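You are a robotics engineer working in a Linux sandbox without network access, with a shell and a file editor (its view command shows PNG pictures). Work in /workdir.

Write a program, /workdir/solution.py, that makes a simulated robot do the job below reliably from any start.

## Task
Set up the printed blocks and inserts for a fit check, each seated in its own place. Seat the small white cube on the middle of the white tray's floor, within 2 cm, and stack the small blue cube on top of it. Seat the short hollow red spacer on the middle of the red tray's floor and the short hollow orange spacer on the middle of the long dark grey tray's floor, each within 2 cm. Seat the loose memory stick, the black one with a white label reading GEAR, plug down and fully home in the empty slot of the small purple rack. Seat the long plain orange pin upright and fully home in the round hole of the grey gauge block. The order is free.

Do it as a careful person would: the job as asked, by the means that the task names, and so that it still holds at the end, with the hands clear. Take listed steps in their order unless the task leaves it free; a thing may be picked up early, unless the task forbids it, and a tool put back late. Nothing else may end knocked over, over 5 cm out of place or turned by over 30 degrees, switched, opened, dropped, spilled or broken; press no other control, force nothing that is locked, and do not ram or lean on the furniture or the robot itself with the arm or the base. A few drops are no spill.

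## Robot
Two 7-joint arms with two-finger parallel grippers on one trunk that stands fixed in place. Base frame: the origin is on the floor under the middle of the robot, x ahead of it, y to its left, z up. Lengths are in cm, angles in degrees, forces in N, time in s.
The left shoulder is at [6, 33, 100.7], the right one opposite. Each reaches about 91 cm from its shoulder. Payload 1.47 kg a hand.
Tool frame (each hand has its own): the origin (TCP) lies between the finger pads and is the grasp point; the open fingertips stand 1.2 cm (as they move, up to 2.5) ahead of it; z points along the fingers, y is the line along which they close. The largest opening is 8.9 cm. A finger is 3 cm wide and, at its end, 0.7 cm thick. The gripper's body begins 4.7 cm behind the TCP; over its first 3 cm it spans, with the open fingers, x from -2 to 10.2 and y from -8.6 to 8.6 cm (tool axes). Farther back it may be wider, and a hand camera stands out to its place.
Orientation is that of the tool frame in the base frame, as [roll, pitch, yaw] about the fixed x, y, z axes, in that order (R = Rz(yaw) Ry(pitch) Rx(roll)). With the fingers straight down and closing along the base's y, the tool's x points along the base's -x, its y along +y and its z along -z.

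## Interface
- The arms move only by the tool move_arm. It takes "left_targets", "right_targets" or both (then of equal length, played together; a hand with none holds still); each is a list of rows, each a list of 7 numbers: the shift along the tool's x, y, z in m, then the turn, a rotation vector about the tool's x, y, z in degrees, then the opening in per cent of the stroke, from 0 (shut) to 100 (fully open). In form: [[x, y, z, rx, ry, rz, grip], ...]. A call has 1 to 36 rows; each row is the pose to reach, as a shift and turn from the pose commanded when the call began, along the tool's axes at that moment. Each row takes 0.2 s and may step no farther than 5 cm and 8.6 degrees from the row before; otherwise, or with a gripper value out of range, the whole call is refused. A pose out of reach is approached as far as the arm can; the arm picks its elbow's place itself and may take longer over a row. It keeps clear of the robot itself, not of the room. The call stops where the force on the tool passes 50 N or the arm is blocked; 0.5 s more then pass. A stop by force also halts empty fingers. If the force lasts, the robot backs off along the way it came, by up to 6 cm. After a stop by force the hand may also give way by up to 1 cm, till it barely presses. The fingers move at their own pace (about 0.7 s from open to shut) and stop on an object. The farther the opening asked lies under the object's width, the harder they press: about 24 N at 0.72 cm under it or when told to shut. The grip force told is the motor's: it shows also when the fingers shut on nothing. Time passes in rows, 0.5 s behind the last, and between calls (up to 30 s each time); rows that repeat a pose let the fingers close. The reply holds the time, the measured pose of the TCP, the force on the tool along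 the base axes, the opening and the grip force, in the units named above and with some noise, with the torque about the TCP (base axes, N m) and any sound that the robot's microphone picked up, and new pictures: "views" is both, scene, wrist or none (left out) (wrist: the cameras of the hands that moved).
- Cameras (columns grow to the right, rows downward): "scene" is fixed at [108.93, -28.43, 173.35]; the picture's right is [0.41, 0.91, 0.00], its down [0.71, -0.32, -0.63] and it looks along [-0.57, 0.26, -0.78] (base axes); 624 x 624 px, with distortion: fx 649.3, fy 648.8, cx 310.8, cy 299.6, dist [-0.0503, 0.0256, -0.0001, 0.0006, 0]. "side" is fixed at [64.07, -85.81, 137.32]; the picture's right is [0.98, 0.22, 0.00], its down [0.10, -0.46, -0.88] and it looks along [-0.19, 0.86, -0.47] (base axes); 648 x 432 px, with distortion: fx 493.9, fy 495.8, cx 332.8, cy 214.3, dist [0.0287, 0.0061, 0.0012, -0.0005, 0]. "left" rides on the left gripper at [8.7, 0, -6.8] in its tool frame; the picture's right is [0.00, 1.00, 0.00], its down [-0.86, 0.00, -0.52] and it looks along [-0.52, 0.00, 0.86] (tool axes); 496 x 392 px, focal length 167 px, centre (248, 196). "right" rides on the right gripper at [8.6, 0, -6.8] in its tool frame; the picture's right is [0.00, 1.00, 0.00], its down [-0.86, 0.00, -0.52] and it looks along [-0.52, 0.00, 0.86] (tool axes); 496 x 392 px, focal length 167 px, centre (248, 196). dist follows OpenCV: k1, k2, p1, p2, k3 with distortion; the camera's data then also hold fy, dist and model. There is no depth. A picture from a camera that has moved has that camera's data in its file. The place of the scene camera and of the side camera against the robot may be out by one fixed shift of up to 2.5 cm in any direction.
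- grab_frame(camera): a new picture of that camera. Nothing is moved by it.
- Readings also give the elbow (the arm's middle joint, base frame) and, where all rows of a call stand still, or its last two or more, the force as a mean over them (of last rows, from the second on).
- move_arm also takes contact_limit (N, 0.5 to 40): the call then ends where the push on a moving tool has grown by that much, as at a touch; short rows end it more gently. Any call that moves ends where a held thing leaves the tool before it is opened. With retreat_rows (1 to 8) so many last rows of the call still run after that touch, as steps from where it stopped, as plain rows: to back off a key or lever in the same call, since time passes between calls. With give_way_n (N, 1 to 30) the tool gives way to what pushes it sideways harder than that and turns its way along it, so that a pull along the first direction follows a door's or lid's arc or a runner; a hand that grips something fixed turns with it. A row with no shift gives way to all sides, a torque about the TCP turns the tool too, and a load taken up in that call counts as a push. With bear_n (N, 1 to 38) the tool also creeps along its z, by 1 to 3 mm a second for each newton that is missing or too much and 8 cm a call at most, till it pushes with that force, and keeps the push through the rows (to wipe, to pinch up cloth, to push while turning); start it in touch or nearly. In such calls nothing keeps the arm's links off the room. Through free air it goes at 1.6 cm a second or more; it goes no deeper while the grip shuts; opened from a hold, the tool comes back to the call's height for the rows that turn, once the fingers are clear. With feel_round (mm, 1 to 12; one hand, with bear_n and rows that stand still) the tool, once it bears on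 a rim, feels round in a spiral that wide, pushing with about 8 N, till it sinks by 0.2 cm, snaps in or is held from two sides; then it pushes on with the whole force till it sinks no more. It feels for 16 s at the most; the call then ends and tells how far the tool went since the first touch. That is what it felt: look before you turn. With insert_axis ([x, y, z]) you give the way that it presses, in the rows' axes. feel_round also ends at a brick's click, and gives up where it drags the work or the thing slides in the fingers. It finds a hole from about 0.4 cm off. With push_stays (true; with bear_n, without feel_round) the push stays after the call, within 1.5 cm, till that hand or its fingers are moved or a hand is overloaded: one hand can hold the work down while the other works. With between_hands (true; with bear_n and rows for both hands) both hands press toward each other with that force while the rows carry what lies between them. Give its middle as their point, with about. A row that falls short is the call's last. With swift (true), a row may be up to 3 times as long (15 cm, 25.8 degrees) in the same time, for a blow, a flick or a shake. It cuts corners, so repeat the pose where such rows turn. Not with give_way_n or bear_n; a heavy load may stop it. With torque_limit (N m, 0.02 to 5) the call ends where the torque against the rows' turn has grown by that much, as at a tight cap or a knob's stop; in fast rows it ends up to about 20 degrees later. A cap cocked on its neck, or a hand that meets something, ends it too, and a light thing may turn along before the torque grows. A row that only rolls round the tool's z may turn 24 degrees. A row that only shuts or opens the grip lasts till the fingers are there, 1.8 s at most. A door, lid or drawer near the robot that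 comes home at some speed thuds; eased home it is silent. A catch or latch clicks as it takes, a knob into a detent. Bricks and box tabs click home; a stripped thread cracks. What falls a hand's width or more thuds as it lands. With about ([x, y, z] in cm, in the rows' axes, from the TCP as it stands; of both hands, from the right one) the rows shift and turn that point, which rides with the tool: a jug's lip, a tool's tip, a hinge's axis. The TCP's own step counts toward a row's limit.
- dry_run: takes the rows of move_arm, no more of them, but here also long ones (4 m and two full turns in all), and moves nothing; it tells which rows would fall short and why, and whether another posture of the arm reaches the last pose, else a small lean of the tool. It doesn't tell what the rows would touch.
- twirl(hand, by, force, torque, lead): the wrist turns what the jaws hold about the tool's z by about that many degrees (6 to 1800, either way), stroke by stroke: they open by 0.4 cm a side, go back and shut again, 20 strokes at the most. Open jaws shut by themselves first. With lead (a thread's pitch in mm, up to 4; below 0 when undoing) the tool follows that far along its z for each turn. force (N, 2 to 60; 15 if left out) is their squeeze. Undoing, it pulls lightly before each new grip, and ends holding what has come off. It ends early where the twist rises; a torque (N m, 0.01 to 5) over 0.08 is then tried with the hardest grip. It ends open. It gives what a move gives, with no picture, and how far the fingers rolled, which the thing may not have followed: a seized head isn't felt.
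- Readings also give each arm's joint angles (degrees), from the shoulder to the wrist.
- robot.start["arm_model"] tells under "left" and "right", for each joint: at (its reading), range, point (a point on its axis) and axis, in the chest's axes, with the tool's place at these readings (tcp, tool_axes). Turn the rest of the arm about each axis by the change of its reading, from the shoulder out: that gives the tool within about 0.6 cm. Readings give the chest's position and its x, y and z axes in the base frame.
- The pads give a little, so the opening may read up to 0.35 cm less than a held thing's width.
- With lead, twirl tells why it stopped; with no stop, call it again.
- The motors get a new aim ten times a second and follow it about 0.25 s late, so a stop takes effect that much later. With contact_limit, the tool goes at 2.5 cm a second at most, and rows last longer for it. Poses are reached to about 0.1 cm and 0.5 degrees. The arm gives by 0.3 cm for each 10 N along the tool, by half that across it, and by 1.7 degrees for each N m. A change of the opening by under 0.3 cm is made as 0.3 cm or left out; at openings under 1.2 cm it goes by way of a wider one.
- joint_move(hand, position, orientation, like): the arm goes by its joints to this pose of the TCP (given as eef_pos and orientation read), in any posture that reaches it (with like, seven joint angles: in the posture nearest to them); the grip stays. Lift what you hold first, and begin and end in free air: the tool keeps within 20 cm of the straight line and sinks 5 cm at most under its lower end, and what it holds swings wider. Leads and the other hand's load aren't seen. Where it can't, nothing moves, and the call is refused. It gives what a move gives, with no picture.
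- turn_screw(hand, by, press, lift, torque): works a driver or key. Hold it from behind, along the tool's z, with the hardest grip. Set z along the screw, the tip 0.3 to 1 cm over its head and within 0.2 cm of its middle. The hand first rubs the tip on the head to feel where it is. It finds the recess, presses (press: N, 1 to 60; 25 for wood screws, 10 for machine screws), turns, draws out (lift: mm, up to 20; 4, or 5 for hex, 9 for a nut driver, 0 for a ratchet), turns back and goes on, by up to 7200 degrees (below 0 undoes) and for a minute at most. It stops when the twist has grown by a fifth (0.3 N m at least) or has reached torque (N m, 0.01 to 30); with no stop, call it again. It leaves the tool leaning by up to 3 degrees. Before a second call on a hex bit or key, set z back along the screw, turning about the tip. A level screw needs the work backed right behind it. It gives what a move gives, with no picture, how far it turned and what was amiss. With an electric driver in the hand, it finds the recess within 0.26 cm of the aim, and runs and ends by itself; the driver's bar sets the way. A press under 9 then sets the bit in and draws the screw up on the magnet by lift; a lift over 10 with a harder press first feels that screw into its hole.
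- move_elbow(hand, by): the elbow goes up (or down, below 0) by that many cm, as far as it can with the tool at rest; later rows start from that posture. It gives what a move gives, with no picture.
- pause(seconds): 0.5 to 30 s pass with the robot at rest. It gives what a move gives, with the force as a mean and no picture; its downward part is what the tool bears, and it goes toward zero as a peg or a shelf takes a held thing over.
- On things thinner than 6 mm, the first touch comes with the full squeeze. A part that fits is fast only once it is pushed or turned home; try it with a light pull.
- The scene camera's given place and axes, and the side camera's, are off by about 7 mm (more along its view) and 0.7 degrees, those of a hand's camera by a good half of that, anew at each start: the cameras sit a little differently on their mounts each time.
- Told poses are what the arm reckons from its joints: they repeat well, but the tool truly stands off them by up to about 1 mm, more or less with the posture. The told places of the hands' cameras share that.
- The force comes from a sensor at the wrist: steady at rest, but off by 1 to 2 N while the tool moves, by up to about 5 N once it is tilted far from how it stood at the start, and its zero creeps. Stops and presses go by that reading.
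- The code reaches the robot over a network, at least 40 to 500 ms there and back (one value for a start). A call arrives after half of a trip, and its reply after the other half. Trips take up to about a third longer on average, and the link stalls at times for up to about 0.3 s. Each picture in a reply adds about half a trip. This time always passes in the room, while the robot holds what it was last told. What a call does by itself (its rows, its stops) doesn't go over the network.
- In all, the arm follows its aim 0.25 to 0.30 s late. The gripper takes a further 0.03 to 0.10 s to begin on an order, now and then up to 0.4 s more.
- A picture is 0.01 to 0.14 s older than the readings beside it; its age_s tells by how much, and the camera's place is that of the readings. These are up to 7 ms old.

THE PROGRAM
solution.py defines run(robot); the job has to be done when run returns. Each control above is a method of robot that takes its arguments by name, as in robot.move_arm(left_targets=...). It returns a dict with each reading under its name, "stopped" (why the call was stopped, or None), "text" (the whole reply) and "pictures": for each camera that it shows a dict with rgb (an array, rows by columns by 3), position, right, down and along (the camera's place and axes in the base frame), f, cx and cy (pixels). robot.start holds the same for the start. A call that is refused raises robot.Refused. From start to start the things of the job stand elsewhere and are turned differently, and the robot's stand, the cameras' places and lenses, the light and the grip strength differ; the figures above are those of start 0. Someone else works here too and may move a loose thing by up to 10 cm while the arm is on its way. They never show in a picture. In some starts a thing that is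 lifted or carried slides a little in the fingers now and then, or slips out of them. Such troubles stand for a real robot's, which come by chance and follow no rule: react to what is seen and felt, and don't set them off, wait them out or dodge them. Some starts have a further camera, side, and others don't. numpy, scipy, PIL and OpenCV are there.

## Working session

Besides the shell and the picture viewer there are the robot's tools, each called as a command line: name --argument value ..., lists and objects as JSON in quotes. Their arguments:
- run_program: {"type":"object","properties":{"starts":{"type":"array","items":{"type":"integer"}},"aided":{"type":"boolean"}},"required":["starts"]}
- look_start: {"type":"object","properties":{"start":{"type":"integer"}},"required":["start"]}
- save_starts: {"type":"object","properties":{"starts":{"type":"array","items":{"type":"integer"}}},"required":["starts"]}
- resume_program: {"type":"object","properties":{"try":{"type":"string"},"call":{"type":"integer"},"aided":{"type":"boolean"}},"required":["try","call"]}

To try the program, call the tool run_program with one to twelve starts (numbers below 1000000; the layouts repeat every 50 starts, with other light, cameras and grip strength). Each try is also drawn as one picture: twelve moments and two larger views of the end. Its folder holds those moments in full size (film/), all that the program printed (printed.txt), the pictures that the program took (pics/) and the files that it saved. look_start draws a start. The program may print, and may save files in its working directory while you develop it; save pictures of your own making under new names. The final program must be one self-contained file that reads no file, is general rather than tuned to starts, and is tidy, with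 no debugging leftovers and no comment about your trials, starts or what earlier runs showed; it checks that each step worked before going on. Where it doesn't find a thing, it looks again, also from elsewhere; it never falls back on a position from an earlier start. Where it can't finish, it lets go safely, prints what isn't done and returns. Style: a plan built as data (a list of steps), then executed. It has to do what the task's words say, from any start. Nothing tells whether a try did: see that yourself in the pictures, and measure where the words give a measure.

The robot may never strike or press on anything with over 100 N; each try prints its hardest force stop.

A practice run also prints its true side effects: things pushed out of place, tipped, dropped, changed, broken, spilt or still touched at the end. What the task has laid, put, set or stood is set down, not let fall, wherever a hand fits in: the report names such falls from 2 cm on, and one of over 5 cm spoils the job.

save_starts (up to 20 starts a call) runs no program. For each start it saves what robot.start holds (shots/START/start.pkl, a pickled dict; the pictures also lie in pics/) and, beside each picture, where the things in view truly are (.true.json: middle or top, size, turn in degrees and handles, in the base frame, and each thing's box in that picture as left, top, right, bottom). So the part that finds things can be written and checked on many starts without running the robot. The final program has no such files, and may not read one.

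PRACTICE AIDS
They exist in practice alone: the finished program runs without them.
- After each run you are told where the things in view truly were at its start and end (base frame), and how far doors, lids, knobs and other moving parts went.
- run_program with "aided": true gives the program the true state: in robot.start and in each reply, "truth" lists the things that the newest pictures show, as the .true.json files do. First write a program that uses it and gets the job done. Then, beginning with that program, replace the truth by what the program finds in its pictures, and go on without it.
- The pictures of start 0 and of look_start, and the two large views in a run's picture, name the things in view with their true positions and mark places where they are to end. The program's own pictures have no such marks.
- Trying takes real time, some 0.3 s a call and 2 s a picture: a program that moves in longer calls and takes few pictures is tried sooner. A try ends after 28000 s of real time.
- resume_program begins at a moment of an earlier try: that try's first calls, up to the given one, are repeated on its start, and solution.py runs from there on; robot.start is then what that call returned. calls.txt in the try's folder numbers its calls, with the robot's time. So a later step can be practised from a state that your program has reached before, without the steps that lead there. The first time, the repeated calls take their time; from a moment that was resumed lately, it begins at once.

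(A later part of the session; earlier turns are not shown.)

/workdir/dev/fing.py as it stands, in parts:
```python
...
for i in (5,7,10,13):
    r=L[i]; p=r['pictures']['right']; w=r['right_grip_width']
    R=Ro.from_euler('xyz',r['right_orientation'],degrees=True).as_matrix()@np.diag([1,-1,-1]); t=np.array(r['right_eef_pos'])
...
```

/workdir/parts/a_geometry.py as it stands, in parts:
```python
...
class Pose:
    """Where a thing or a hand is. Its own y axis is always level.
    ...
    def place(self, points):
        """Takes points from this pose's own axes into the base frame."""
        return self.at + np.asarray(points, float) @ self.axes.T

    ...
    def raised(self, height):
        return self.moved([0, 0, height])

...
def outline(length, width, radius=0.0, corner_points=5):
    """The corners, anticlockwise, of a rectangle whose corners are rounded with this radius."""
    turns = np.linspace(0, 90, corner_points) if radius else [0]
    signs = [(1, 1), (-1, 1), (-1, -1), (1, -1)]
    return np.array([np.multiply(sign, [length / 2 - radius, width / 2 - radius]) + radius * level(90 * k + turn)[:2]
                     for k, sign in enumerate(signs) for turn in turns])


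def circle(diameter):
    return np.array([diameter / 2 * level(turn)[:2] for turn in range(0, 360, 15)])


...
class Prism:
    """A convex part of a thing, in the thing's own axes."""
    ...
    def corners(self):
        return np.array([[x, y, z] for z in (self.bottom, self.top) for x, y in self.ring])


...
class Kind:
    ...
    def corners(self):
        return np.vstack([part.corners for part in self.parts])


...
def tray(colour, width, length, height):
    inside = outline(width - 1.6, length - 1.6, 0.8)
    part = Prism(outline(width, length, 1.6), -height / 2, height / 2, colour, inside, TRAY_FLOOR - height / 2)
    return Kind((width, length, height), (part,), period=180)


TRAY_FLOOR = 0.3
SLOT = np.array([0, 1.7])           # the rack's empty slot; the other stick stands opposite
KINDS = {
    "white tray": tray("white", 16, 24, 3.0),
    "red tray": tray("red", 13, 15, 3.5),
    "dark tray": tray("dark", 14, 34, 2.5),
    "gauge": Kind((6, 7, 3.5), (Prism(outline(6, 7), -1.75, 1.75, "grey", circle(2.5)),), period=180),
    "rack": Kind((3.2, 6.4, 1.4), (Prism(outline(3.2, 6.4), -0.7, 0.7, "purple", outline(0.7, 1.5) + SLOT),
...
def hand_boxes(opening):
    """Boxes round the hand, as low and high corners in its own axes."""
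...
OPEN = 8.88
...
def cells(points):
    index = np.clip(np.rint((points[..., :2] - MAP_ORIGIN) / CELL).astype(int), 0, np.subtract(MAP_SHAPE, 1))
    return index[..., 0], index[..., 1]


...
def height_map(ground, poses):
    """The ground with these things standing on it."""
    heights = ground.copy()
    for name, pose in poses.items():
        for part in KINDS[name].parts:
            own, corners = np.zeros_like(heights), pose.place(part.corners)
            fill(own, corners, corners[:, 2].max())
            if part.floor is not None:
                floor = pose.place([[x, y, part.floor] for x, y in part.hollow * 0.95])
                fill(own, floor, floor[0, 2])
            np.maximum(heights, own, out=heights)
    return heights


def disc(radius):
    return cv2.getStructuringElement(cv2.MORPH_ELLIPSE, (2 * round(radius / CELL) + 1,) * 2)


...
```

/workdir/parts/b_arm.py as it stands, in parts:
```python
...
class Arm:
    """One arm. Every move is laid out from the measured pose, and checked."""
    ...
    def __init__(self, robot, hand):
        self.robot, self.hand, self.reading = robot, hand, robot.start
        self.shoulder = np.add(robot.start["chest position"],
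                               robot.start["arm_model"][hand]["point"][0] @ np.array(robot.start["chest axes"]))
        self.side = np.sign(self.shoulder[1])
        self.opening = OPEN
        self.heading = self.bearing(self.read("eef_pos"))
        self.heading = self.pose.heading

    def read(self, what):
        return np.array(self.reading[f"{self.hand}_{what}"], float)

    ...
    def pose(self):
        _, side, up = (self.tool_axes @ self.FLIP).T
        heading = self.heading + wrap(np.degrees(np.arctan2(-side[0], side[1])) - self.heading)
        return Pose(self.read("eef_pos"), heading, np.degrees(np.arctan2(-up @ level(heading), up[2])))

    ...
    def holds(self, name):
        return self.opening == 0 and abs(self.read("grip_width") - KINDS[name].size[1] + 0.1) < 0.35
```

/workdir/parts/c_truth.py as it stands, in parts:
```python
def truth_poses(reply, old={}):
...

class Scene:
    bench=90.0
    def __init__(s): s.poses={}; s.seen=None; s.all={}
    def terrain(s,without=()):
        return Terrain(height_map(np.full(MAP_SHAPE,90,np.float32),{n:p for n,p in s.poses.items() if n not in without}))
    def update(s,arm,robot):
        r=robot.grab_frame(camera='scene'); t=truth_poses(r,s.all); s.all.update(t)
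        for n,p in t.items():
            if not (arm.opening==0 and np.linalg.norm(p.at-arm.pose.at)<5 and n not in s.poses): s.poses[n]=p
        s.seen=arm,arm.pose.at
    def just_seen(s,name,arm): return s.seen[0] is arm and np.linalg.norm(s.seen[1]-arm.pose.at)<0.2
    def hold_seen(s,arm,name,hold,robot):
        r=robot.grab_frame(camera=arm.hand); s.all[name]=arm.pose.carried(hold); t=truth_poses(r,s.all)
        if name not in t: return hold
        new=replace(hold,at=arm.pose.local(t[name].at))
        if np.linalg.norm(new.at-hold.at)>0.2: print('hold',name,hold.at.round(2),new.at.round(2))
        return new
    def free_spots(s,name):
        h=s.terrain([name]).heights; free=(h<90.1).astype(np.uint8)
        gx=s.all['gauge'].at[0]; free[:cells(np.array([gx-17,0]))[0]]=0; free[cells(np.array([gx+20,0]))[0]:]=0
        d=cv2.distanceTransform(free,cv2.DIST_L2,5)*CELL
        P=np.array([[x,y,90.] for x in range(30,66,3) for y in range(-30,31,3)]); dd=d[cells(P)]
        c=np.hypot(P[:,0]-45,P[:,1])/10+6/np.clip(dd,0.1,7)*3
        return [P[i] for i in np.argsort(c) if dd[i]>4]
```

```bash
cd /workdir; sed -i 's/^TRAY_FLOOR = 0.3$/TRAY_FLOOR = 0.35/' parts/a_geometry.py; cat > parts/c_vision.py <<'E'
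# --------------------------------------------------------------------------------------- pictures

@dataclass(frozen=True)
class Edges:
    """Points along the edges of a thing, in its own axes."""
    points: np.ndarray
    tangents: np.ndarray
    normals: np.ndarray             # of the two faces that meet at each point
    smooth: np.ndarray              # the side of a round part, which is an edge only in outline
    part: np.ndarray


@cache
def edges_of(name):
    kind, found, up = KINDS[name], [], np.array([0.0, 0.0, 1.0])
    spacing = max(0.3, max(kind.size) / 30)

    def add(a, b, first, second, smooth, index):
        length = np.linalg.norm(b - a)
        count = max(1, round(length / spacing))
        found.extend((a + (b - a) * t, (b - a) / length, (first, second), smooth, index)
                     for t in (np.arange(count) + 0.5) / count)

    for index, part in enumerate(kind.parts):
        for ring in [part.ring] + [part.hollow] * (part.hollow is not None):
            tops = np.column_stack([ring, np.full(len(ring), part.top)])
            sides = np.cross(np.roll(tops, -1, 0) - tops, up)
            sides /= np.linalg.norm(sides, axis=1, keepdims=True)
            drop = (part.bottom - part.top) * up
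            for k, (a, b) in enumerate(zip(tops, np.roll(tops, -1, 0))):
                add(a, b, up, sides[k] if ring is part.ring else up, False, index)
                if ring is part.ring and part.floor is None:
                    add(a + drop, b + drop, -up, sides[k], False, index)
                    add(a, a + drop, sides[k - 1], sides[k], len(ring) > 4, index)
    return Edges(*map(np.array, zip(*found)))


def blocked(pose, boxes, points, eye):
    """Which points are hidden from the eye by boxes that are given in a pose's own axes."""
    start = pose.local(points)
    way = pose.local(eye) - start + 1e-9
    hidden = np.zeros(points.shape[:-1], bool)
    for low, high in boxes:
        a, b = (low - start) / way, (high - start) / way
        hidden |= np.minimum(a, b).max(-1).clip(0.01) < np.maximum(a, b).min(-1).clip(None, 1)
    return hidden


def bounds(part, margin):
    return part.corners.min(0) - [margin, margin, 0], part.corners.max(0) + [margin, margin, 0]


class View:
    """A picture from a hand's camera."""

    def __init__(self, arm):
        picture = arm.reading["pictures"][arm.hand]
        self.arm, self.hand, self.opening = arm, arm.pose, float(arm.read("grip_width"))
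        self.told_axes = np.array([picture[key] for key in ("right", "down", "along")], float)
        self.told_at = self.hand.at + arm.mount @ self.told_axes
        self.focal, self.centre = picture["f"], np.array([picture["cx"], picture["cy"]]) - 0.5
        self.rgb = np.float32(picture["rgb"])
        self.slack = np.zeros(3)    # how far the hand truly stood off its reading
        self.tones = np.log(cv2.GaussianBlur(self.rgb, (0, 0), 0.6) + 30)

    @property
    def at(self):
        return self.told_at + self.arm.mount_error[:3] @ self.told_axes + self.slack

    @property
    def axes(self):
        return cv2.Rodrigues(self.arm.mount_error[3:])[0].T @ self.told_axes

    def project(self, points):
        local = (points - self.at) @ self.axes.T
        return self.centre + self.focal * local[..., :2] / np.maximum(local[..., 2:], 0.1)

    def shows(self, points, margin=0.3):
        """Which points are inside the picture and not behind the hand."""
        pixels = self.project(points)
        inside = ((pixels > 4) & (pixels < np.array(self.rgb.shape[1::-1]) - 5)).all(-1)
        boxes = hand_boxes(self.opening)[:9] + np.array([[-margin], [margin]])
        return inside & ~blocked(self.hand, boxes, points, self.at)

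    def edges(self, name, pose, others):
        """The edge points of a thing that should show: their numbers, their pixels and the normals there."""
        edges, eye = edges_of(name), self.at
        points = pose.place(edges.points)
        facing = np.einsum("nfk,nk->nf", edges.normals, pose.local(eye) - edges.points) > 0
        seen = facing.any(1) & ~(edges.smooth & facing.all(1)) & self.shows(points)
        for index, part in enumerate(KINDS[name].parts):
            seen &= (edges.part == index) | ~blocked(pose, [bounds(part, 0.05)], points, eye)
        for other, there in others.items():
            if other != name:
                seen &= ~blocked(there, [bounds(part, 0.2) for part in KINDS[other].parts if part.floor is None], points, eye)
        pixels = self.project(points)
        along = self.project(points + 0.1 * edges.tangents @ pose.axes.T) - pixels
        length = np.linalg.norm(along, axis=1)
        index = np.flatnonzero(seen & (length > 0.02 * self.focal / np.linalg.norm(pose.at - eye)))
        return index, pixels[index], along[index, ::-1] * [1, -1] / length[index, None]

    def sight(self, name, pose, others, reach):
        """Looks up to so many pixels to both sides of a thing's edges for the true ones."""
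        index, pixels, normals = self.edges(name, pose, others)
        if len(index) == 0:
            return Sighting(self, np.zeros((0, 3)), pixels, normals, np.zeros(0))
        offsets = np.arange(-reach - 1, reach + 1.1, 0.5)
        lines = pixels[:, None] + offsets[:, None] * normals[:, None]
        profile = sum(cv2.remap(self.tones, np.float32(lines + side * normals[:, None, ::-1] * [1, -1]), None, cv2.INTER_LINEAR)
                      for side in (-0.8, 0, 0.8)) / 3
        slope = np.linalg.norm(profile[:, 2:] - profile[:, :-2], axis=2)
        before, middle, after = slope[:, :-2], slope[:, 1:-1], slope[:, 2:]
        offsets = offsets[2:-2]
        strength = middle / (middle + 0.05) * (middle >= before) * (middle > after)
        best = np.arange(len(index)), (strength * np.exp(-0.5 * (offsets / reach) ** 2)).argmax(1)
        fine = 0.25 * (after - before)[best] / np.maximum((2 * middle - before - after)[best], 1e-6)
        found = pixels + (offsets[best[1]] + fine.clip(-0.5, 0.5))[:, None] * normals
        return Sighting(self, edges_of(name).points[index], found, normals, strength[best])


@dataclass(frozen=True)
class Sighting:
    """The edges of a thing as one view shows them."""
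    view: View
    points: np.ndarray
    pixels: np.ndarray
    normals: np.ndarray
    strength: np.ndarray

    def misfit(self, pose):
        return ((self.view.project(pose.place(self.points)) - self.pixels) * self.normals).sum(1)

    def linearised(self, pose, spread):
        """The weighted misfits, and how they grow with a shift and turn of the thing and of the camera."""
        view, points = self.view, pose.place(self.points)
        local = (points - view.at) @ view.axes.T
        depth = np.maximum(local[:, 2:], 0.1)
        slope = view.focal / depth * np.hstack([self.normals, -(self.normals * local[:, :2]).sum(1, keepdims=True) / depth])
        in_base, misfit = slope @ view.axes, self.misfit(pose)
        weight = self.strength ** 2 / np.sqrt(1 + (misfit / spread) ** 2) / max(spread, 0.8)
        by_thing = np.hstack([in_base, np.cross(points - pose.at, in_base)])
        by_camera = -np.hstack([slope, np.cross(local, slope)])
        return misfit * weight, by_thing * weight[:, None], by_camera * weight[:, None]


@dataclass(eq=False)
class Track:
    """A thing for as long as it rests in one place."""
    name: str
    pose: Pose
    sightings: dict = field(default_factory=dict)


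def adjust(tracks, arms, spread=0.6, rounds=3):
    """Fits the things, the height of the bench and the mounts of the cameras to all sightings; returns the bench's rise."""
    views = list({view: None for track in tracks for view in track.sightings})
    sizes = {"bench": [3.0]}
    sizes.update({arm: [0.4] * 3 + [0.008] * 3 for arm in arms})
    sizes.update({view: [0.04] * 3 for view in views})
    sizes.update({track: [3.0, 3.0, 0.5] for track in tracks})
    ends = np.cumsum([len(size) for size in sizes.values()])
    columns = {key: np.arange(end - len(size), end) for (key, size), end in zip(sizes.items(), ends)}
    stiffness, rise = np.concatenate(list(sizes.values())) ** -2.0, 0.0
    for _ in range(rounds):
        normal, pull = np.diag(stiffness), np.zeros(len(stiffness))
        for key, value in [(arm, arm.mount_error) for arm in arms] + [(view, view.slack) for view in views]:
            pull[columns[key]] = value * stiffness[columns[key]]
        for track in tracks:
            for view, sighting in track.sightings.items():
                misfit, by_thing, by_camera = sighting.linearised(track.pose, spread)
                used = np.concatenate([columns[key] for key in (track, "bench", view.arm, view)])
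                slopes = np.hstack([by_thing[:, [0, 1, 5, 2]], by_camera, -by_thing[:, :3]])
                normal[np.ix_(used, used)] += slopes.T @ slopes
                pull[used] += slopes.T @ misfit
        change = -np.linalg.solve(normal, pull)
        rise += change[0]
        for arm in arms:
            arm.mount_error = arm.mount_error + change[columns[arm]]
        for view in views:
            view.slack = view.slack + change[columns[view]]
        for track in tracks:
            x, y, turn = change[columns[track]]
            turn = np.degrees(turn) if KINDS[track.name].period or track.pose.lean else 0
            track.pose = Pose(track.pose.at + [x, y, change[0]], track.pose.heading + turn, track.pose.lean)
    return rise


E
python3 - <<'E'
p='/workdir/parts/b_arm.py'; s=open(p).read()
s=s.replace("""        self.opening = OPEN
        self.heading""","""        camera = robot.start["pictures"][hand]
        self.mount = np.array([camera[key] for key in ("right", "down", "along")]) @ (camera["position"] - self.read("eef_pos"))
        self.mount_error = np.zeros(6)      # the camera's true shift and turn against its told place, in its own axes
        self.opening = OPEN
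        self.heading""")
open(p,'w').write(s)
E
cat > dev/vt.py <<'E'
import sys,pickle,time,types,numpy as np,cv2
np.set_printoptions(precision=2,suppress=True,linewidth=220)
S=types.ModuleType('S'); sys.modules['S']=S
src=''.join(open('/workdir/parts/'+f).read() for f in ('a_geometry.py','b_arm.py','c_vision.py'))
import os
if os.path.exists('/workdir/parts/c_scene.py'): src+=open('/workdir/parts/c_scene.py').read()
src+=open('/workdir/parts/c_truth.py').read().split('class Scene')[0]
open('/tmp/S.py','w').write(src); exec(compile(src,'/tmp/S.py','exec'),S.__dict__)
class R: pass
def load(k,frames=None):
    L=pickle.load(open(f'/workdir/runs/005_start{k}/log.pkl','rb'))
    r=R(); r.start=L[0]; arms={h:S.Arm(r,h) for h in('left','right')}; views=[]
    for i,rep in enumerate(L):
        for h in arms:
            if h in rep.get('pictures',{}) and (frames is None or i in frames):
                arms[h].reading=rep; v=S.View(arms[h]); v.tag=f'{i}{h[0]}'; v.pic=rep['pictures'][h]; views.append(v)
    return L,arms,views,S.truth_poses(L[0])
def draw(view,poses,sc=3,names=None,sight=None):
    im=cv2.resize(view.rgb[:,:,::-1].astype(np.uint8),None,fx=sc,fy=sc,interpolation=cv2.INTER_CUBIC)
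    for n,p in poses.items():
        if names and n not in names: continue
        i,px,nr=view.edges(n,p,poses)
        for q in px: cv2.circle(im,tuple(np.int32(np.rint(((q+0.5)*sc-0.5)*16))),14,(0,255,0),-1,cv2.LINE_AA,4)
    return im
def crop(im,view,at,half,sc):
    u,v=np.int32((view.project(np.array(at))+0.5)*sc); im=cv2.copyMakeBorder(im,2000,2000,2000,2000,0) 
    u=np.clip(u,-1000,im.shape[1]-3000);v=np.clip(v,-1000,im.shape[0]-3000)
    return im[v+2000-half:v+2000+half,u+2000-half:u+2000+half].copy()
def bundle(arms,views,poses,sched=(8,6,4,3,2,1.5,1.5)):
    tracks=[S.Track(n,p) for n,p in poses.items()]; rise=0
    for reach in sched:
        ps={t.name:t.pose for t in tracks}
        for t in tracks:
            t.sightings={v:s for v in views if len((s:=v.sight(t.name,t.pose,ps,reach)).points)>8}
        rise+=S.adjust(tracks,list(arms.values()),spread=max(0.5,reach/3))
    return tracks,rise
E
cat > dev/t2.py <<'E'
from vt import *
for k in range(1,12):
    L,arms,views,T=load(k); t0=time.time()
    tracks,rise=bundle(arms,views,T)
    res=np.concatenate([s.misfit(t.pose) for t in tracks for s in t.sightings.values()])
    print(k,'rise %.2f'%rise,'med %.2f'%np.median(abs(res)),*[np.r_[a.mount_error[:3],np.degrees(a.mount_error[3:])] for a in arms.values()],'%.1fs'%(time.time()-t0))
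    print('    ',' '.join('%s(%.2f %.2f %.0f)'%(t.name[:1]+t.name.split()[-1][:2],*(t.pose.at-T[t.name].at)[:2],t.pose.heading-T[t.name].heading) for t in tracks))
    if k==1:
        ps={t.name:t.pose for t in tracks}; v=[v for v in views if v.tag=='5r'][0]
        cv2.imwrite('g.png',draw(v,ps))
E
cd dev; python3 t2.py
```

```text
1 rise -0.07 med 0.51 [ 0.24 -0.15  0.19 -0.1   0.52 -0.14] [ 0.25 -0.01  1.06  0.18 -0.29 -0.16] 2.0s
     wcu(-0.02 -0.03 0) bcu(-0.02 -0.00 0) rsp(-0.04 -0.14 0) osp(-0.06 -0.09 0) ppi(-0.15 -0.05 0) gga(-0.00 -0.09 0) rra(-0.04 -0.03 0) sst(-0.03 -0.01 0) wtr(-0.60 -0.34 -0) rtr(-0.61 0.08 1) dtr(-0.10 -0.52 1)
2 rise 0.00 med 0.41 [ 0.26  0.5   0.13 -0.41  0.13  0.31] [-0.17 -0.22 -0.17 -0.15 -0.12  0.6 ] 1.9s
     wcu(-0.13 -0.05 1) bcu(-0.14 -0.12 -0) rsp(-0.17 -0.25 0) osp(-0.17 -0.09 0) ppi(-0.12 -0.09 0) gga(-0.06 -0.12 -0) rra(-0.14 -0.13 0) sst(-0.03 -0.08 -0) wtr(-0.53 0.31 -0) rtr(-0.42 0.33 -0) dtr(-0.04 -0.66 -0)
3 rise 0.04 med 0.46 [-0.25 -0.07 -0.64 -0.06 -0.14  0.13] [ 0.09 -0.21  0.18 -0.38 -0.12 -0.58] 2.0s
     wcu(0.05 0.02 -0) bcu(0.11 -0.01 0) rsp(0.18 -0.24 0) osp(0.05 -0.02 0) ppi(0.20 0.14 0) gga(0.11 -0.03 0) rra(0.14 -0.09 0) sst(0.11 0.02 1) wtr(-0.28 0.53 0) rtr(-0.05 0.36 0) dtr(0.46 -0.28 -0)
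4 rise 0.08 med 0.41 [-0.32  0.15  0.43 -0.01 -0.5  -0.38] [ 0.25 -0.28  0.21 -0.21 -0.04 -0.25] 2.1s
     wcu(-0.02 -0.09 0) bcu(-0.02 -0.13 -1) rsp(-0.02 -0.17 0) osp(-0.03 -0.09 0) ppi(0.04 -0.06 0) gga(0.00 -0.12 -0) rra(-0.03 -0.13 0) sst(0.00 -0.08 0) wtr(-0.45 0.36 0) rtr(-0.41 0.33 0) dtr(-0.42 -0.49 -0)
5 rise 0.08 med 0.39 [-0.3   0.11  1.04  0.18  0.2   0.17] [-0.02 -0.66 -0.02  0.45  0.36 -0.12] 1.9s
     wcu(0.05 0.07 0) bcu(0.01 0.01 1) rsp(0.01 -0.01 0) osp(-0.02 0.00 0) ppi(-0.02 0.06 0) gga(0.06 0.00 0) rra(0.02 -0.01 0) sst(0.07 0.03 0) wtr(-0.39 0.48 -0) rtr(-0.29 0.48 0) dtr(0.13 -0.30 -1)
6 rise -0.04 med 0.42 [-0.11  0.4   0.35 -0.36 -0.    0.3 ] [ 0.03  0.09 -0.21  0.19 -0.17  0.15] 2.0s
     wcu(0.02 0.02 0) bcu(0.07 0.00 -2) rsp(0.08 -0.09 0) osp(0.06 -0.08 0) ppi(0.10 0.08 0) gga(0.05 -0.00 0) rra(0.05 -0.03 0) sst(0.06 0.02 0) wtr(-0.37 0.49 0) rtr(-0.38 -0.31 0) dtr(-0.60 0.10 -1)
7 rise -0.11 med 0.45 [ 0.47  0.22 -0.19  0.12 -0.19  0.03] [-0.25 -0.04  0.32 -0.07 -0.25  0.44] 2.0s
     wcu(0.01 0.04 -1) bcu(0.02 0.02 1) rsp(0.03 0.05 0) osp(0.02 -0.01 0) ppi(0.07 0.05 0) gga(0.07 -0.03 -0) rra(0.01 -0.02 0) sst(0.07 0.02 0) wtr(-0.49 0.35 -0) rtr(-0.24 0.50 0) dtr(-0.12 -0.55 0)
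8 rise -0.06 med 0.50 [ 0.06 -0.02  0.46  0.01 -0.05 -0.32] [-0.19 -0.37  0.44  0.2   0.06 -0.68] 1.9s
     wcu(0.02 0.02 -0) bcu(0.14 -0.05 -3) rsp(0.14 -0.29 0) osp(-0.01 -0.03 0) ppi(-0.09 -0.01 0) gga(0.06 -0.03 0) rra(0.06 -0.07 1) sst(0.05 0.03 0) wtr(-0.35 0.53 0) rtr(-0.03 0.40 0) dtr(-0.04 -0.58 -0)
9 rise -0.12 med 0.48 [ 0.18 -0.21  0.56  0.45 -0.17  0.24] [ 0.32  0.06 -0.44 -0.28  0.21  0.15] 2.0s
     wcu(-0.02 0.01 -0) bcu(-0.04 -0.02 0) rsp(0.04 -0.37 0) osp(-0.06 -0.13 0) ppi(0.08 0.01 0) gga(-0.00 -0.03 -0) rra(-0.02 -0.04 0) sst(0.00 0.03 -0) wtr(-0.49 0.45 -0) rtr(-0.20 -0.56 1) dtr(0.21 -0.50 -0)
10 rise -0.04 med 0.40 [ 0.42  0.33  0.17  0.21  0.13 -0.09] [-0.4   0.24  0.35 -0.26  0.24  0.04] 1.9s
     wcu(-0.01 0.01 -0) bcu(0.00 0.01 -1) rsp(0.04 -0.04 0) osp(-0.04 -0.07 0) ppi(-0.01 -0.00 0) gga(-0.00 -0.07 -0) rra(-0.02 -0.00 0) sst(0.01 0.00 0) wtr(-0.48 0.41 0) rtr(-0.58 0.31 0) dtr(-0.35 -0.53 -0)
11 rise -0.02 med 0.38 [-0.04  0.27  0.47 -0.2   0.01 -0.09] [ 0.38 -0.28 -0.68  0.16 -0.12 -0.13] 1.9s
     wcu(0.03 -0.00 -0) bcu(0.03 -0.03 2) rsp(0.03 -0.03 0) osp(0.03 0.00 0) ppi(0.00 0.00 0) gga(0.04 -0.03 0) rra(0.02 -0.04 0) sst(0.06 -0.01 1) wtr(-0.42 0.44 -0) rtr(0.33 0.39 -0) dtr(0.25 -0.58 0)
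```

View /workdir/dev/g.png

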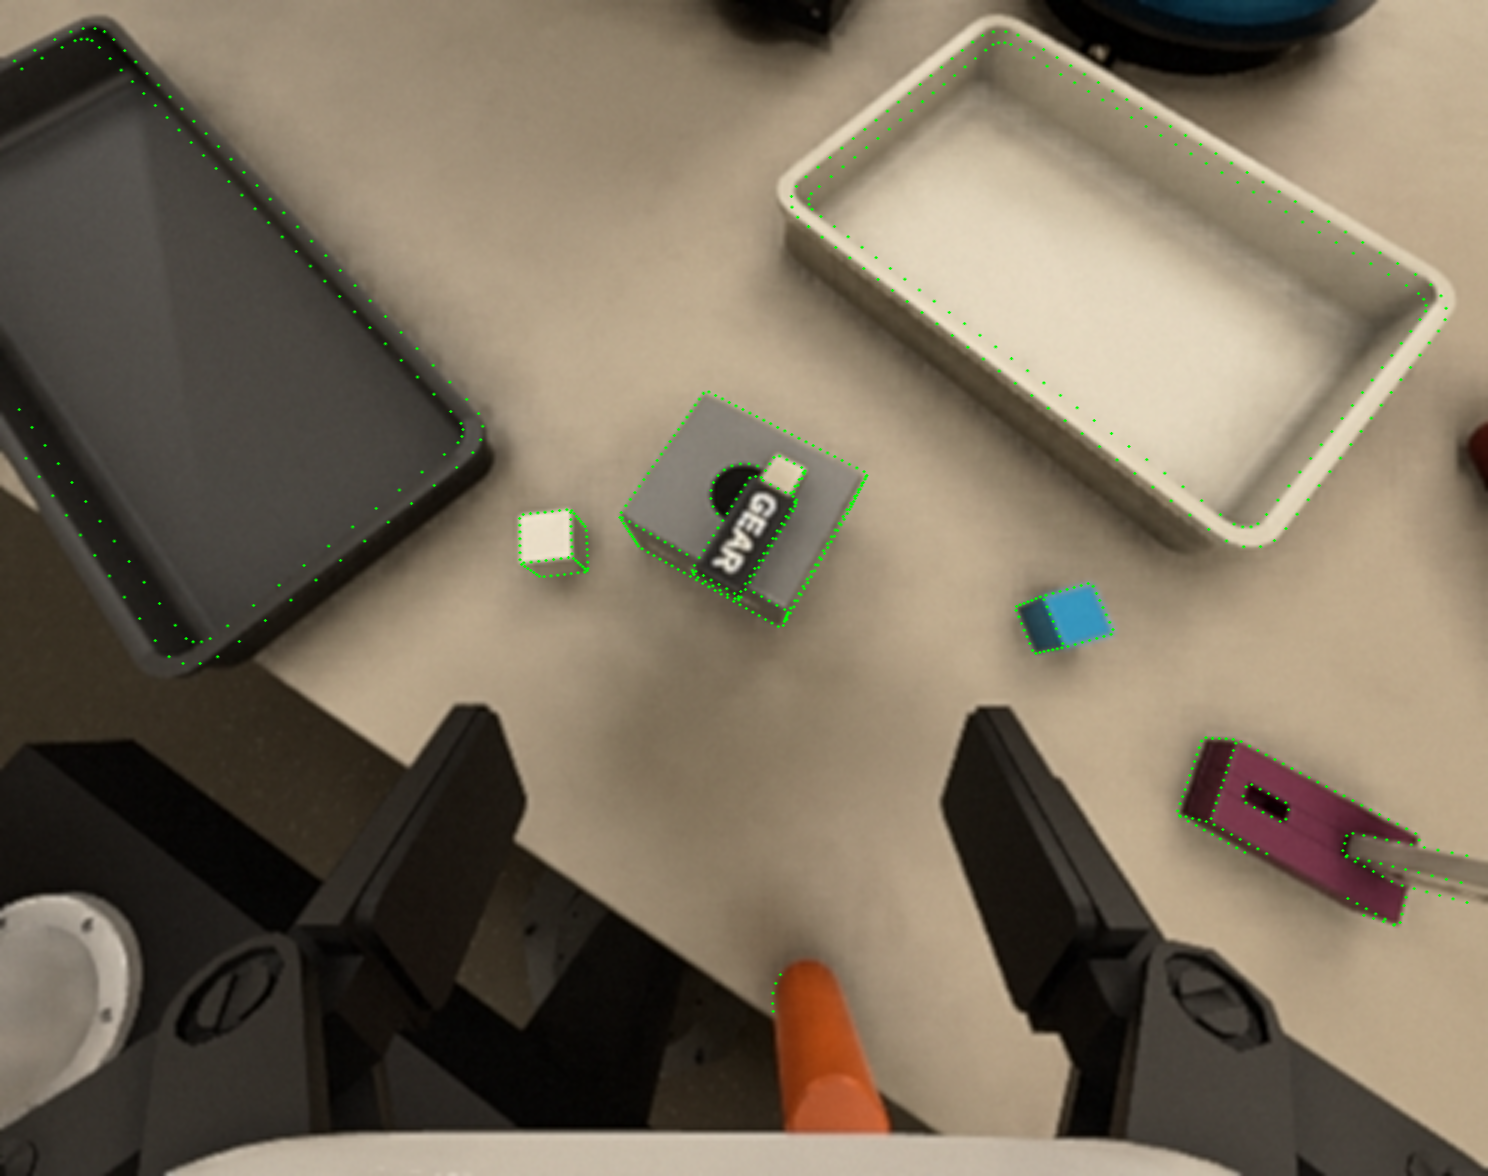

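```bash
cd /workdir/dev; cat > t3.py <<'E'
from vt import *
acc={}
spec={'white tray':(1.5,14,18),'red tray':(1.75,10,24),'dark tray':(1.25,19,13),'red spacer':(1,2,60),'orange spacer':(1,2,60),'gauge':(1.75,4,60),'rack':(0.7,4,60)}
for k in (1,2,4,5,7,10,11):
    L,arms,views,T=load(k)
    tracks,rise=bundle(arms,views,{n:p for n,p in T.items() if 'tray' not in n})
    P=dict(T); P={n:p.raised(rise) for n,p in P.items()}; P.update({t.name:t.pose for t in tracks})
    for n,(z,half,sc) in spec.items():
        g=np.arange(-half*sc,half*sc+1)/sc; X,Y=np.meshgrid(g,g,indexing='ij'); pts=P[n].place(np.stack([X,Y,X*0+z],-1))
        for v in views:
            if np.linalg.norm(v.at-P[n].at)<(45 if 'tray' in n else 28) and v.shows(pts[::20,::20].reshape(-1,3)).mean()>0.8:
                im=cv2.remap(v.rgb,np.float32(v.project(pts)),None,cv2.INTER_CUBIC)
                e=np.hypot(cv2.Sobel(np.log(im.clip(0)+30),-1,1,0),cv2.Sobel(np.log(im.clip(0)+30),-1,0,1)).sum(2)
                acc.setdefault(n,[]).append((im,e))
out=[]
for n,(z,half,sc) in spec.items():
    im=np.mean([a for a,e in acc[n]],0); e=np.mean([e for a,e in acc[n]],0); c=half*sc
    for nm,prof in (('x',e[:,c-3:c+4].mean(1)),('y',e[c-3:c+4].mean(0))) + ((('xs',e[:,c+100:c+105].mean(1)),) if n=='rack' else ()):
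        pk=[i for i in range(1,len(prof)-1) if prof[i]>=prof[i-1] and prof[i]>prof[i+1] and prof[i]>0.3*prof.max()]
        print(n,len(acc[n]),nm,np.array([(i-c)/sc for i in pk]))
    out.append(cv2.resize(im.clip(0,255).astype(np.uint8)[:,:,::-1],(400,400)))
out.append(out[0]*0)
cv2.imwrite('g.png',np.vstack([np.hstack(out[:4]),np.hstack(out[4:])]))
E
python3 t3.py
```

```text
white tray 19 x [-8.39 -7.67  7.83  8.39  8.67 10.44 11.72 11.89 13.33]
white tray 19 y [-13.28 -12.72 -12.61 -11.89  11.33  11.72  12.39  13.94]
red tray 12 x [-7.79 -6.92 -6.25  6.25  6.92]
red tray 12 y [-8.88 -8.08 -7.88 -7.46 -7.21 -7.12  7.    7.25  7.71  9.54  9.79]
dark tray 16 x [-7.46 -6.77 -5.92  6.38  6.69  7.38]
dark tray 16 y [-17.46 -16.69  16.77  17.46]
red spacer 3 x [-1.45 -1.35 -1.22 -0.45  0.48  1.18]
red spacer 3 y [-1.17 -0.43  0.47  1.2 ]
orange spacer 21 x [-0.45  0.43  1.25]
orange spacer 21 y [-1.22 -0.43  0.45  1.23]
gauge 70 x [-2.97 -2.82 -1.17 -0.93 -0.48  0.37  0.5   1.18]
gauge 70 y [-1.83 -1.32 -1.07 -0.88 -0.72 -0.62 -0.42 -0.15 -0.07  1.2 ]
rack 7 x [-1.65 -1.6  -1.52 -0.42 -0.32  0.33  0.43  1.5   1.6 ]
rack 7 y [-3.18 -3.07 -2.42 -2.32 -2.02 -1.8  -1.67 -0.78  0.98  2.35  2.45  3.22]
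rack 7 xs [-1.63 -1.52 -0.32  0.23  0.38  1.62]
```

View /workdir/dev/g.png

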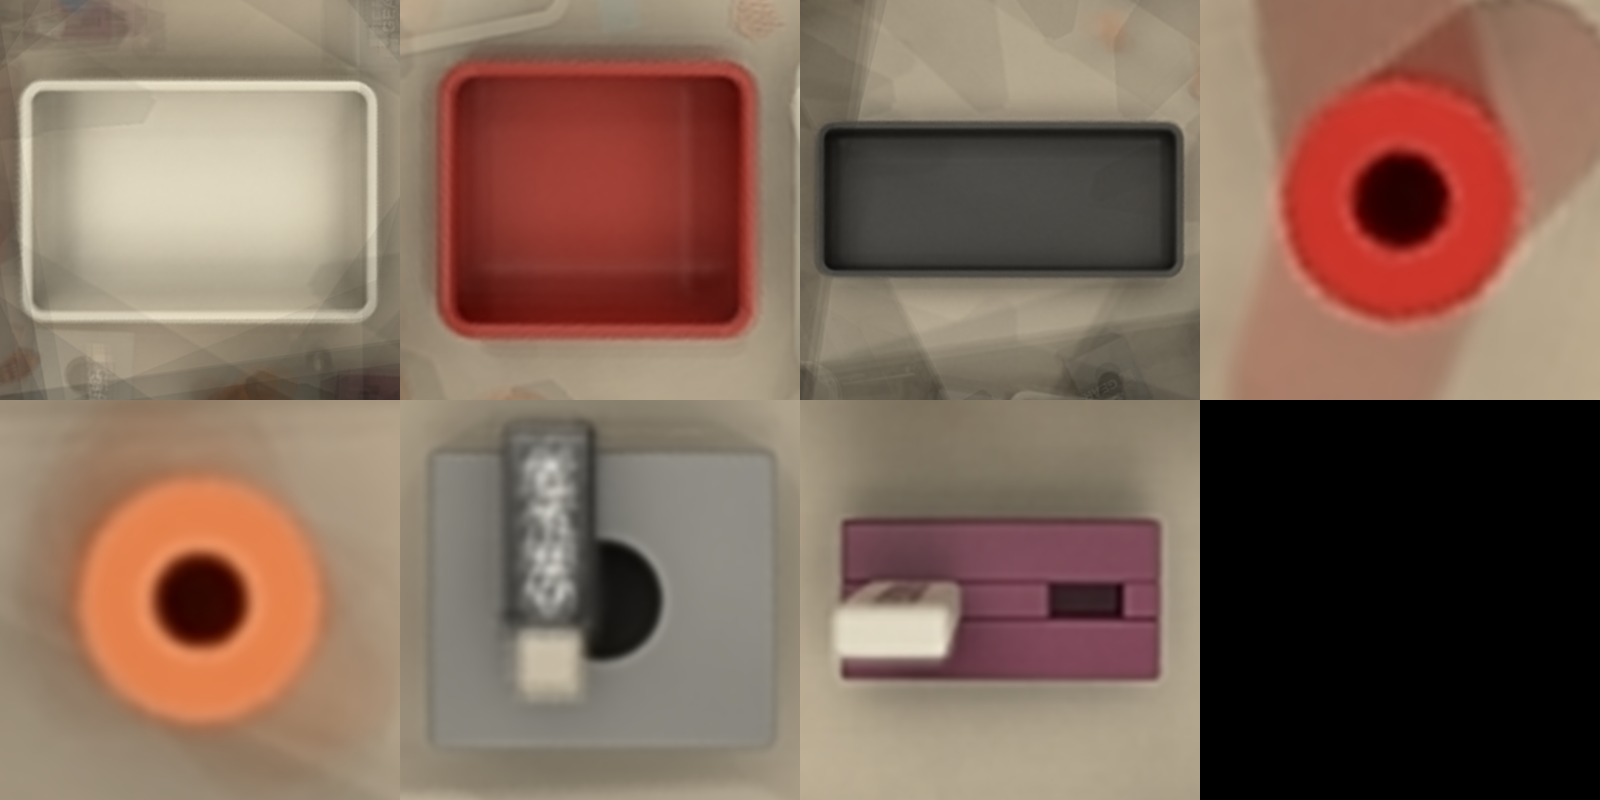

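```bash
cd /workdir; python3 - <<'E'
p='/workdir/parts/a_geometry.py'; s=open(p).read()
s=s.replace("""    inside = outline(width - 1.6, length - 1.6, 0.8)
    part = Prism(outline(width, length, 1.6),""","""    inside = outline(width - 1.4, length - 1.4, 1.2)
    part = Prism(outline(width, length, 1.9),""")
s=s.replace('tray("white", 16, 24, 3.0)','tray("white", 16.85, 24.85, 3.0)').replace('tray("red", 13, 15, 3.5)','tray("red", 13.85, 15.85, 3.5)').replace('tray("dark", 14, 34, 2.5)','tray("dark", 14.85, 34.85, 2.5)')
s=s.replace("for x, y in part.hollow * 0.95]","for x, y in part.hollow - 0.6 * np.sign(part.hollow)]")
open(p,'w').write(s)
E
cd dev; cat > t4.py <<'E'
from vt import *
tone={'log30':lambda r:np.log(r+30),'log100':lambda r:np.log(r+100)*1.5,'lin':lambda r:r/150}
for name,f in tone.items():
  E=[];D=[];Rs=[];M=[]
  for k in range(1,12):
    out=[]
    for frames in (None,(0,1,2)):
        L,arms,views,T=load(k,frames)
        for v in views: v.tones=f(cv2.GaussianBlur(v.rgb,(0,0),0.6))
        tracks,rise=bundle(arms,views,T)
        out.append((np.array([a.mount_error for a in arms.values()]),rise,np.array([(t.pose.at-T[t.name].at)[:2] for t in tracks])))
        if frames is None: M.append(np.median(abs(np.concatenate([s.misfit(t.pose) for t in tracks for s in t.sightings.values()]))))
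    E.append([o[2] for o in out]); D.append(out[1][0]-out[0][0]); Rs.append([o[1] for o in out])
  E=np.array(E);D=np.vstack(D);Rs=np.array(Rs);D[:,3:]*=57.3
  print(name,'med',np.mean(M).round(3),'rise mean',Rs.mean(0),'sd',Rs.std(0),'\n  mount diff mean',D.mean(0),'sd',D.std(0))
  print('  rms all',np.sqrt((E[:,0]**2).mean((0,2))),'\n  survey ',np.sqrt((E[:,1]**2).mean((0,2))))
E
python3 t4.py
cat > t5.py <<'E'
from vt import *
import matplotlib; matplotlib.use('Agg'); import matplotlib.pyplot as plt
E
python3 -c "import matplotlib" 
```

```text
log30 med 0.368 rise mean [-0.05 -0.01] sd [0.07 0.1 ] 
  mount diff mean [-0.01 -0.04 -0.07 -0.06  0.02 -0.02] sd [0.05 0.07 0.1  0.07 0.08 0.05]
  rms all [0.05 0.07 0.15 0.08 0.08 0.06 0.07 0.05 0.06 0.08 0.06] 
  survey  [0.06 0.07 0.13 0.06 0.09 0.06 0.07 0.06 0.08 0.09 0.06]
log100 med 0.345 rise mean [-0.04  0.  ] sd [0.06 0.1 ] 
  mount diff mean [-0.01 -0.02 -0.06 -0.04  0.02 -0.02] sd [0.05 0.07 0.08 0.08 0.07 0.05]
  rms all [0.05 0.07 0.13 0.07 0.07 0.06 0.07 0.05 0.06 0.08 0.05] 
  survey  [0.06 0.07 0.12 0.06 0.07 0.06 0.07 0.06 0.07 0.09 0.06]
lin med 0.307 rise mean [-0.04  0.01] sd [0.06 0.1 ] 
  mount diff mean [ 0.   -0.01 -0.05 -0.02  0.   -0.02] sd [0.04 0.06 0.08 0.06 0.05 0.04]
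  rms all [0.05 0.07 0.11 0.06 0.06 0.05 0.07 0.05 0.06 0.08 0.05] 
  survey  [0.05 0.07 0.1  0.06 0.06 0.06 0.07 0.05 0.07 0.09 0.06]Traceback (most recent call last):
  File "<string>", line 1, in <module>
    import matplotlib
ModuleNotFoundError: No module named 'matplotlib'
```

```bash
cd /workdir/dev; sed -i 's|self.tones = np.log(cv2.GaussianBlur(self.rgb, (0, 0), 0.6) + 30)|self.tones = cv2.GaussianBlur(self.rgb, (0, 0), 0.6) / 150|' ../parts/c_vision.py; cat > t5.py <<'E'
from vt import *
F={}
def samp(v,P):
    P=P[v.shows(P)]
    if not len(P): return np.zeros((0,3))
    return cv2.remap(cv2.GaussianBlur(v.rgb,(0,0),0.6),np.float32(v.project(P))[None],None,cv2.INTER_LINEAR)[0]
for k in range(1,12):
    L,arms,views,T=load(k); tracks,rise=bundle(arms,views,T); P={t.name:t.pose for t in tracks}
    H=S.height_map(np.zeros(S.MAP_SHAPE,np.float32),P); H=cv2.dilate(H,S.disc(3))
    gx=P['gauge'].at[0]; G=np.array([[x,y,90] for x in np.arange(gx-15,gx+20,1.) for y in range(-45,45)]); G=G[H[S.cells(G)]==0]
    B=[np.median(samp(v,G),0) for v in views]
    if k<5: print(k,' '.join('%s:%d'%(v.tag,b[1]) for v,b in zip(views,B)))
    print(k,B[4],B[5])
    for v,b in zip(views,B):
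        F.setdefault('bench',[]).append(np.log((samp(v,G[::7])+10)/(b+10)))
        for n,p in P.items():
            if np.linalg.norm(v.at-p.at)>45: continue
            for part in S.KINDS[n].parts:
                ring=part.ring; c=ring.mean(0); 
                if part.floor is not None: top=[[*(q*0.5),part.floor] for q in ring]; sides=[]
                else:
                    top=[[*(c+(q-c)*(0.7 if part.hollow is not None else 0.5)),part.top] for q in ring]
                    m=(ring+np.roll(ring,-1,0))/2; e=p.local(v.at)
                    sides=[[*q,(part.top+part.bottom)/2] for q in m if (q-c)@(e[:2]-q)/np.linalg.norm(q-c)/np.linalg.norm(e-[*q,0])>0.35]
                    if p.local(v.at)[2]-part.top<0.4*np.linalg.norm(e): top=[]
                for tag,pts in (('top',top),('side',sides)):
                    if len(pts):
                        W=p.place(pts); W=W[~np.any([S.blocked(P[o],[S.bounds(q,0.2) for q in S.KINDS[o].parts if q.floor is None],W,v.at) for o in P if o!=n],0)]
                        F.setdefault(f'{n}/{part.colour}/{tag}',[]).append(np.log((samp(v,W)+10)/(b+10)))
for n,f in F.items():
    f=np.vstack(f); lum=f.mean(1); a=f[:,0]-(f[:,1]+f[:,2])/2; b=(f[:,1]-f[:,2])*0.866
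    q=lambda x:np.percentile(x,[4,50,96])
    hue=np.degrees(np.arctan2(b,a)); 
    if 'blue' in n: hue%=360
    print('%-26s'%n,len(f),'max',q(f.max(1)),'chroma',q(np.hypot(a,b)),'hue',q(hue).round())
E
python3 t5.py
```

```text
1 0l:173 0r:173 1l:162 1r:171 2l:166 2r:164 4r:157 5r:147 6r:159 7r:149 8r:154 10l:183 11l:174 12l:170 13l:182 14l:150 16r:171
1 [194.7  166.52 138.44] [183.7  164.   136.88]
2 0l:173 0r:151 1l:189 1r:154 2l:173 2r:143 4r:151 5r:146 6r:160 7r:139 8r:139 10l:183 11l:193 12l:177 13l:162 14l:167 16r:155
2 [187.92 173.44 150.93] [156.44 143.91 127.55]
3 0l:189 0r:198 1l:194 1r:188 2l:200 2r:177 4r:156 5r:177 6r:164 7r:165 8r:166 10l:197 11l:188 12l:199 13l:169 14l:165 16r:172
3 [213.55 200.86 181.44] [191.44 177.54 161.13]
4 0l:182 0r:188 1l:191 1r:214 2l:178 2r:202 4r:195 5r:184 6r:185 7r:176 8r:193 10l:194 11l:188 12l:196 13l:198 14l:168 16r:191
4 [192.69 178.97 151.78] [226.98 202.8  168.46]
5 [165.67 156.13 126.79] [190.99 171.69 141.94]
6 [237.33 229.2  207.75] [223.   200.65 172.33]
7 [185.69 166.76 139.16] [177.43 176.47 154.47]
8 [159.81 151.3  132.26] [159.31 150.79 131.89]
9 [178.45 167.18 148.52] [169.24 154.02 137.55]
10 [186.85 179.94 156.83] [213.98 205.17 178.5 ]
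11 [181.48 166.92 147.2 ] [211.84 196.56 170.22]
bench                      22291 max [-0.29  0.    0.12] chroma [0.   0.01 0.04] hue [-168.  -24.  160.]
white cube/white/top       557 max [0.13 0.34 0.44] chroma [0.05 0.1  0.16] hue [-153. -145. -135.]
pin/orange/top             2803 max [0.04 0.21 0.32] chroma [0.51 0.9  1.24] hue [18. 29. 35.]
pin/orange/side            710 max [-0.41 -0.21 -0.01] chroma [0.76 1.14 1.32] hue [24. 29. 32.]
gauge/grey/top             548 max [-0.32 -0.14  0.  ] chroma [0.1  0.13 0.15] hue [-146. -142. -137.]
gauge/grey/side            38 max [-0.91 -0.81 -0.65] chroma [0.01 0.03 0.06] hue [-176. -142.  164.]
stick/black/top            36 max [-1.26 -1.1  -0.95] chroma [0.01 0.03 0.07] hue [-165. -120.  162.]
stick/black/side           201 max [-1.8  -0.39  0.2 ] chroma [0.08 0.12 0.17] hue [-151. -142. -130.]
stick/steel/top            92 max [-1.03 -0.5   0.13] chroma [0.02 0.06 0.13] hue [-158. -143. -122.]
stick/steel/side           201 max [-0.79 -0.01  0.52] chroma [0.   0.03 0.19] hue [-170. -140.  150.]
blue cube/blue/top         453 max [0.09 0.26 0.44] chroma [0.43 1.14 1.28] hue [194. 196. 206.]
blue cube/blue/side        105 max [-0.7  -0.47 -0.29] chroma [0.58 0.75 0.94] hue [198. 200. 202.]
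red spacer/red/top         896 max [-0.2  -0.01  0.08] chroma [0.51 0.95 1.24] hue [-6.  1.  3.]
red spacer/red/side        188 max [-0.75 -0.56 -0.4 ] chroma [0.59 1.1  1.22] hue [2. 4. 8.]
orange spacer/orange/top   2641 max [0.02 0.18 0.28] chroma [0.44 0.75 1.16] hue [19. 26. 34.]
orange spacer/orange/side  544 max [-0.53 -0.35 -0.17] chroma [0.7  1.13 1.32] hue [23. 28. 31.]
rack/purple/top            420 max [-0.76 -0.44 -0.2 ] chroma [0.09 0.48 0.54] hue [-55. -43. -34.]
rack/purple/side           90 max [-1.37 -1.18 -0.9 ] chroma [0.28 0.44 0.49] hue [-36. -29. -20.]
rack/white/top             309 max [0.16 0.24 0.31] chroma [0.04 0.07 0.11] hue [-155. -146. -135.]
rack/white/side            67 max [-0.78 -0.39 -0.28] chroma [0.01 0.03 0.1 ] hue [-90.   9.  40.]
dark tray/dark/top         1279 max [-0.89 -0.67 -0.44] chroma [0.09 0.14 0.17] hue [-150. -142. -132.]
red tray/red/top           545 max [-0.49 -0.26 -0.15] chroma [0.61 0.83 1.14] hue [-3.  1.  6.]
white tray/white/top       2019 max [0.12 0.22 0.31] chroma [0.04 0.07 0.1 ] hue [-157. -147. -138.]
white cube/white/side      75 max [-0.64 -0.37 -0.17] chroma [0.01 0.02 0.06] hue [-168.   59.  145.]
```

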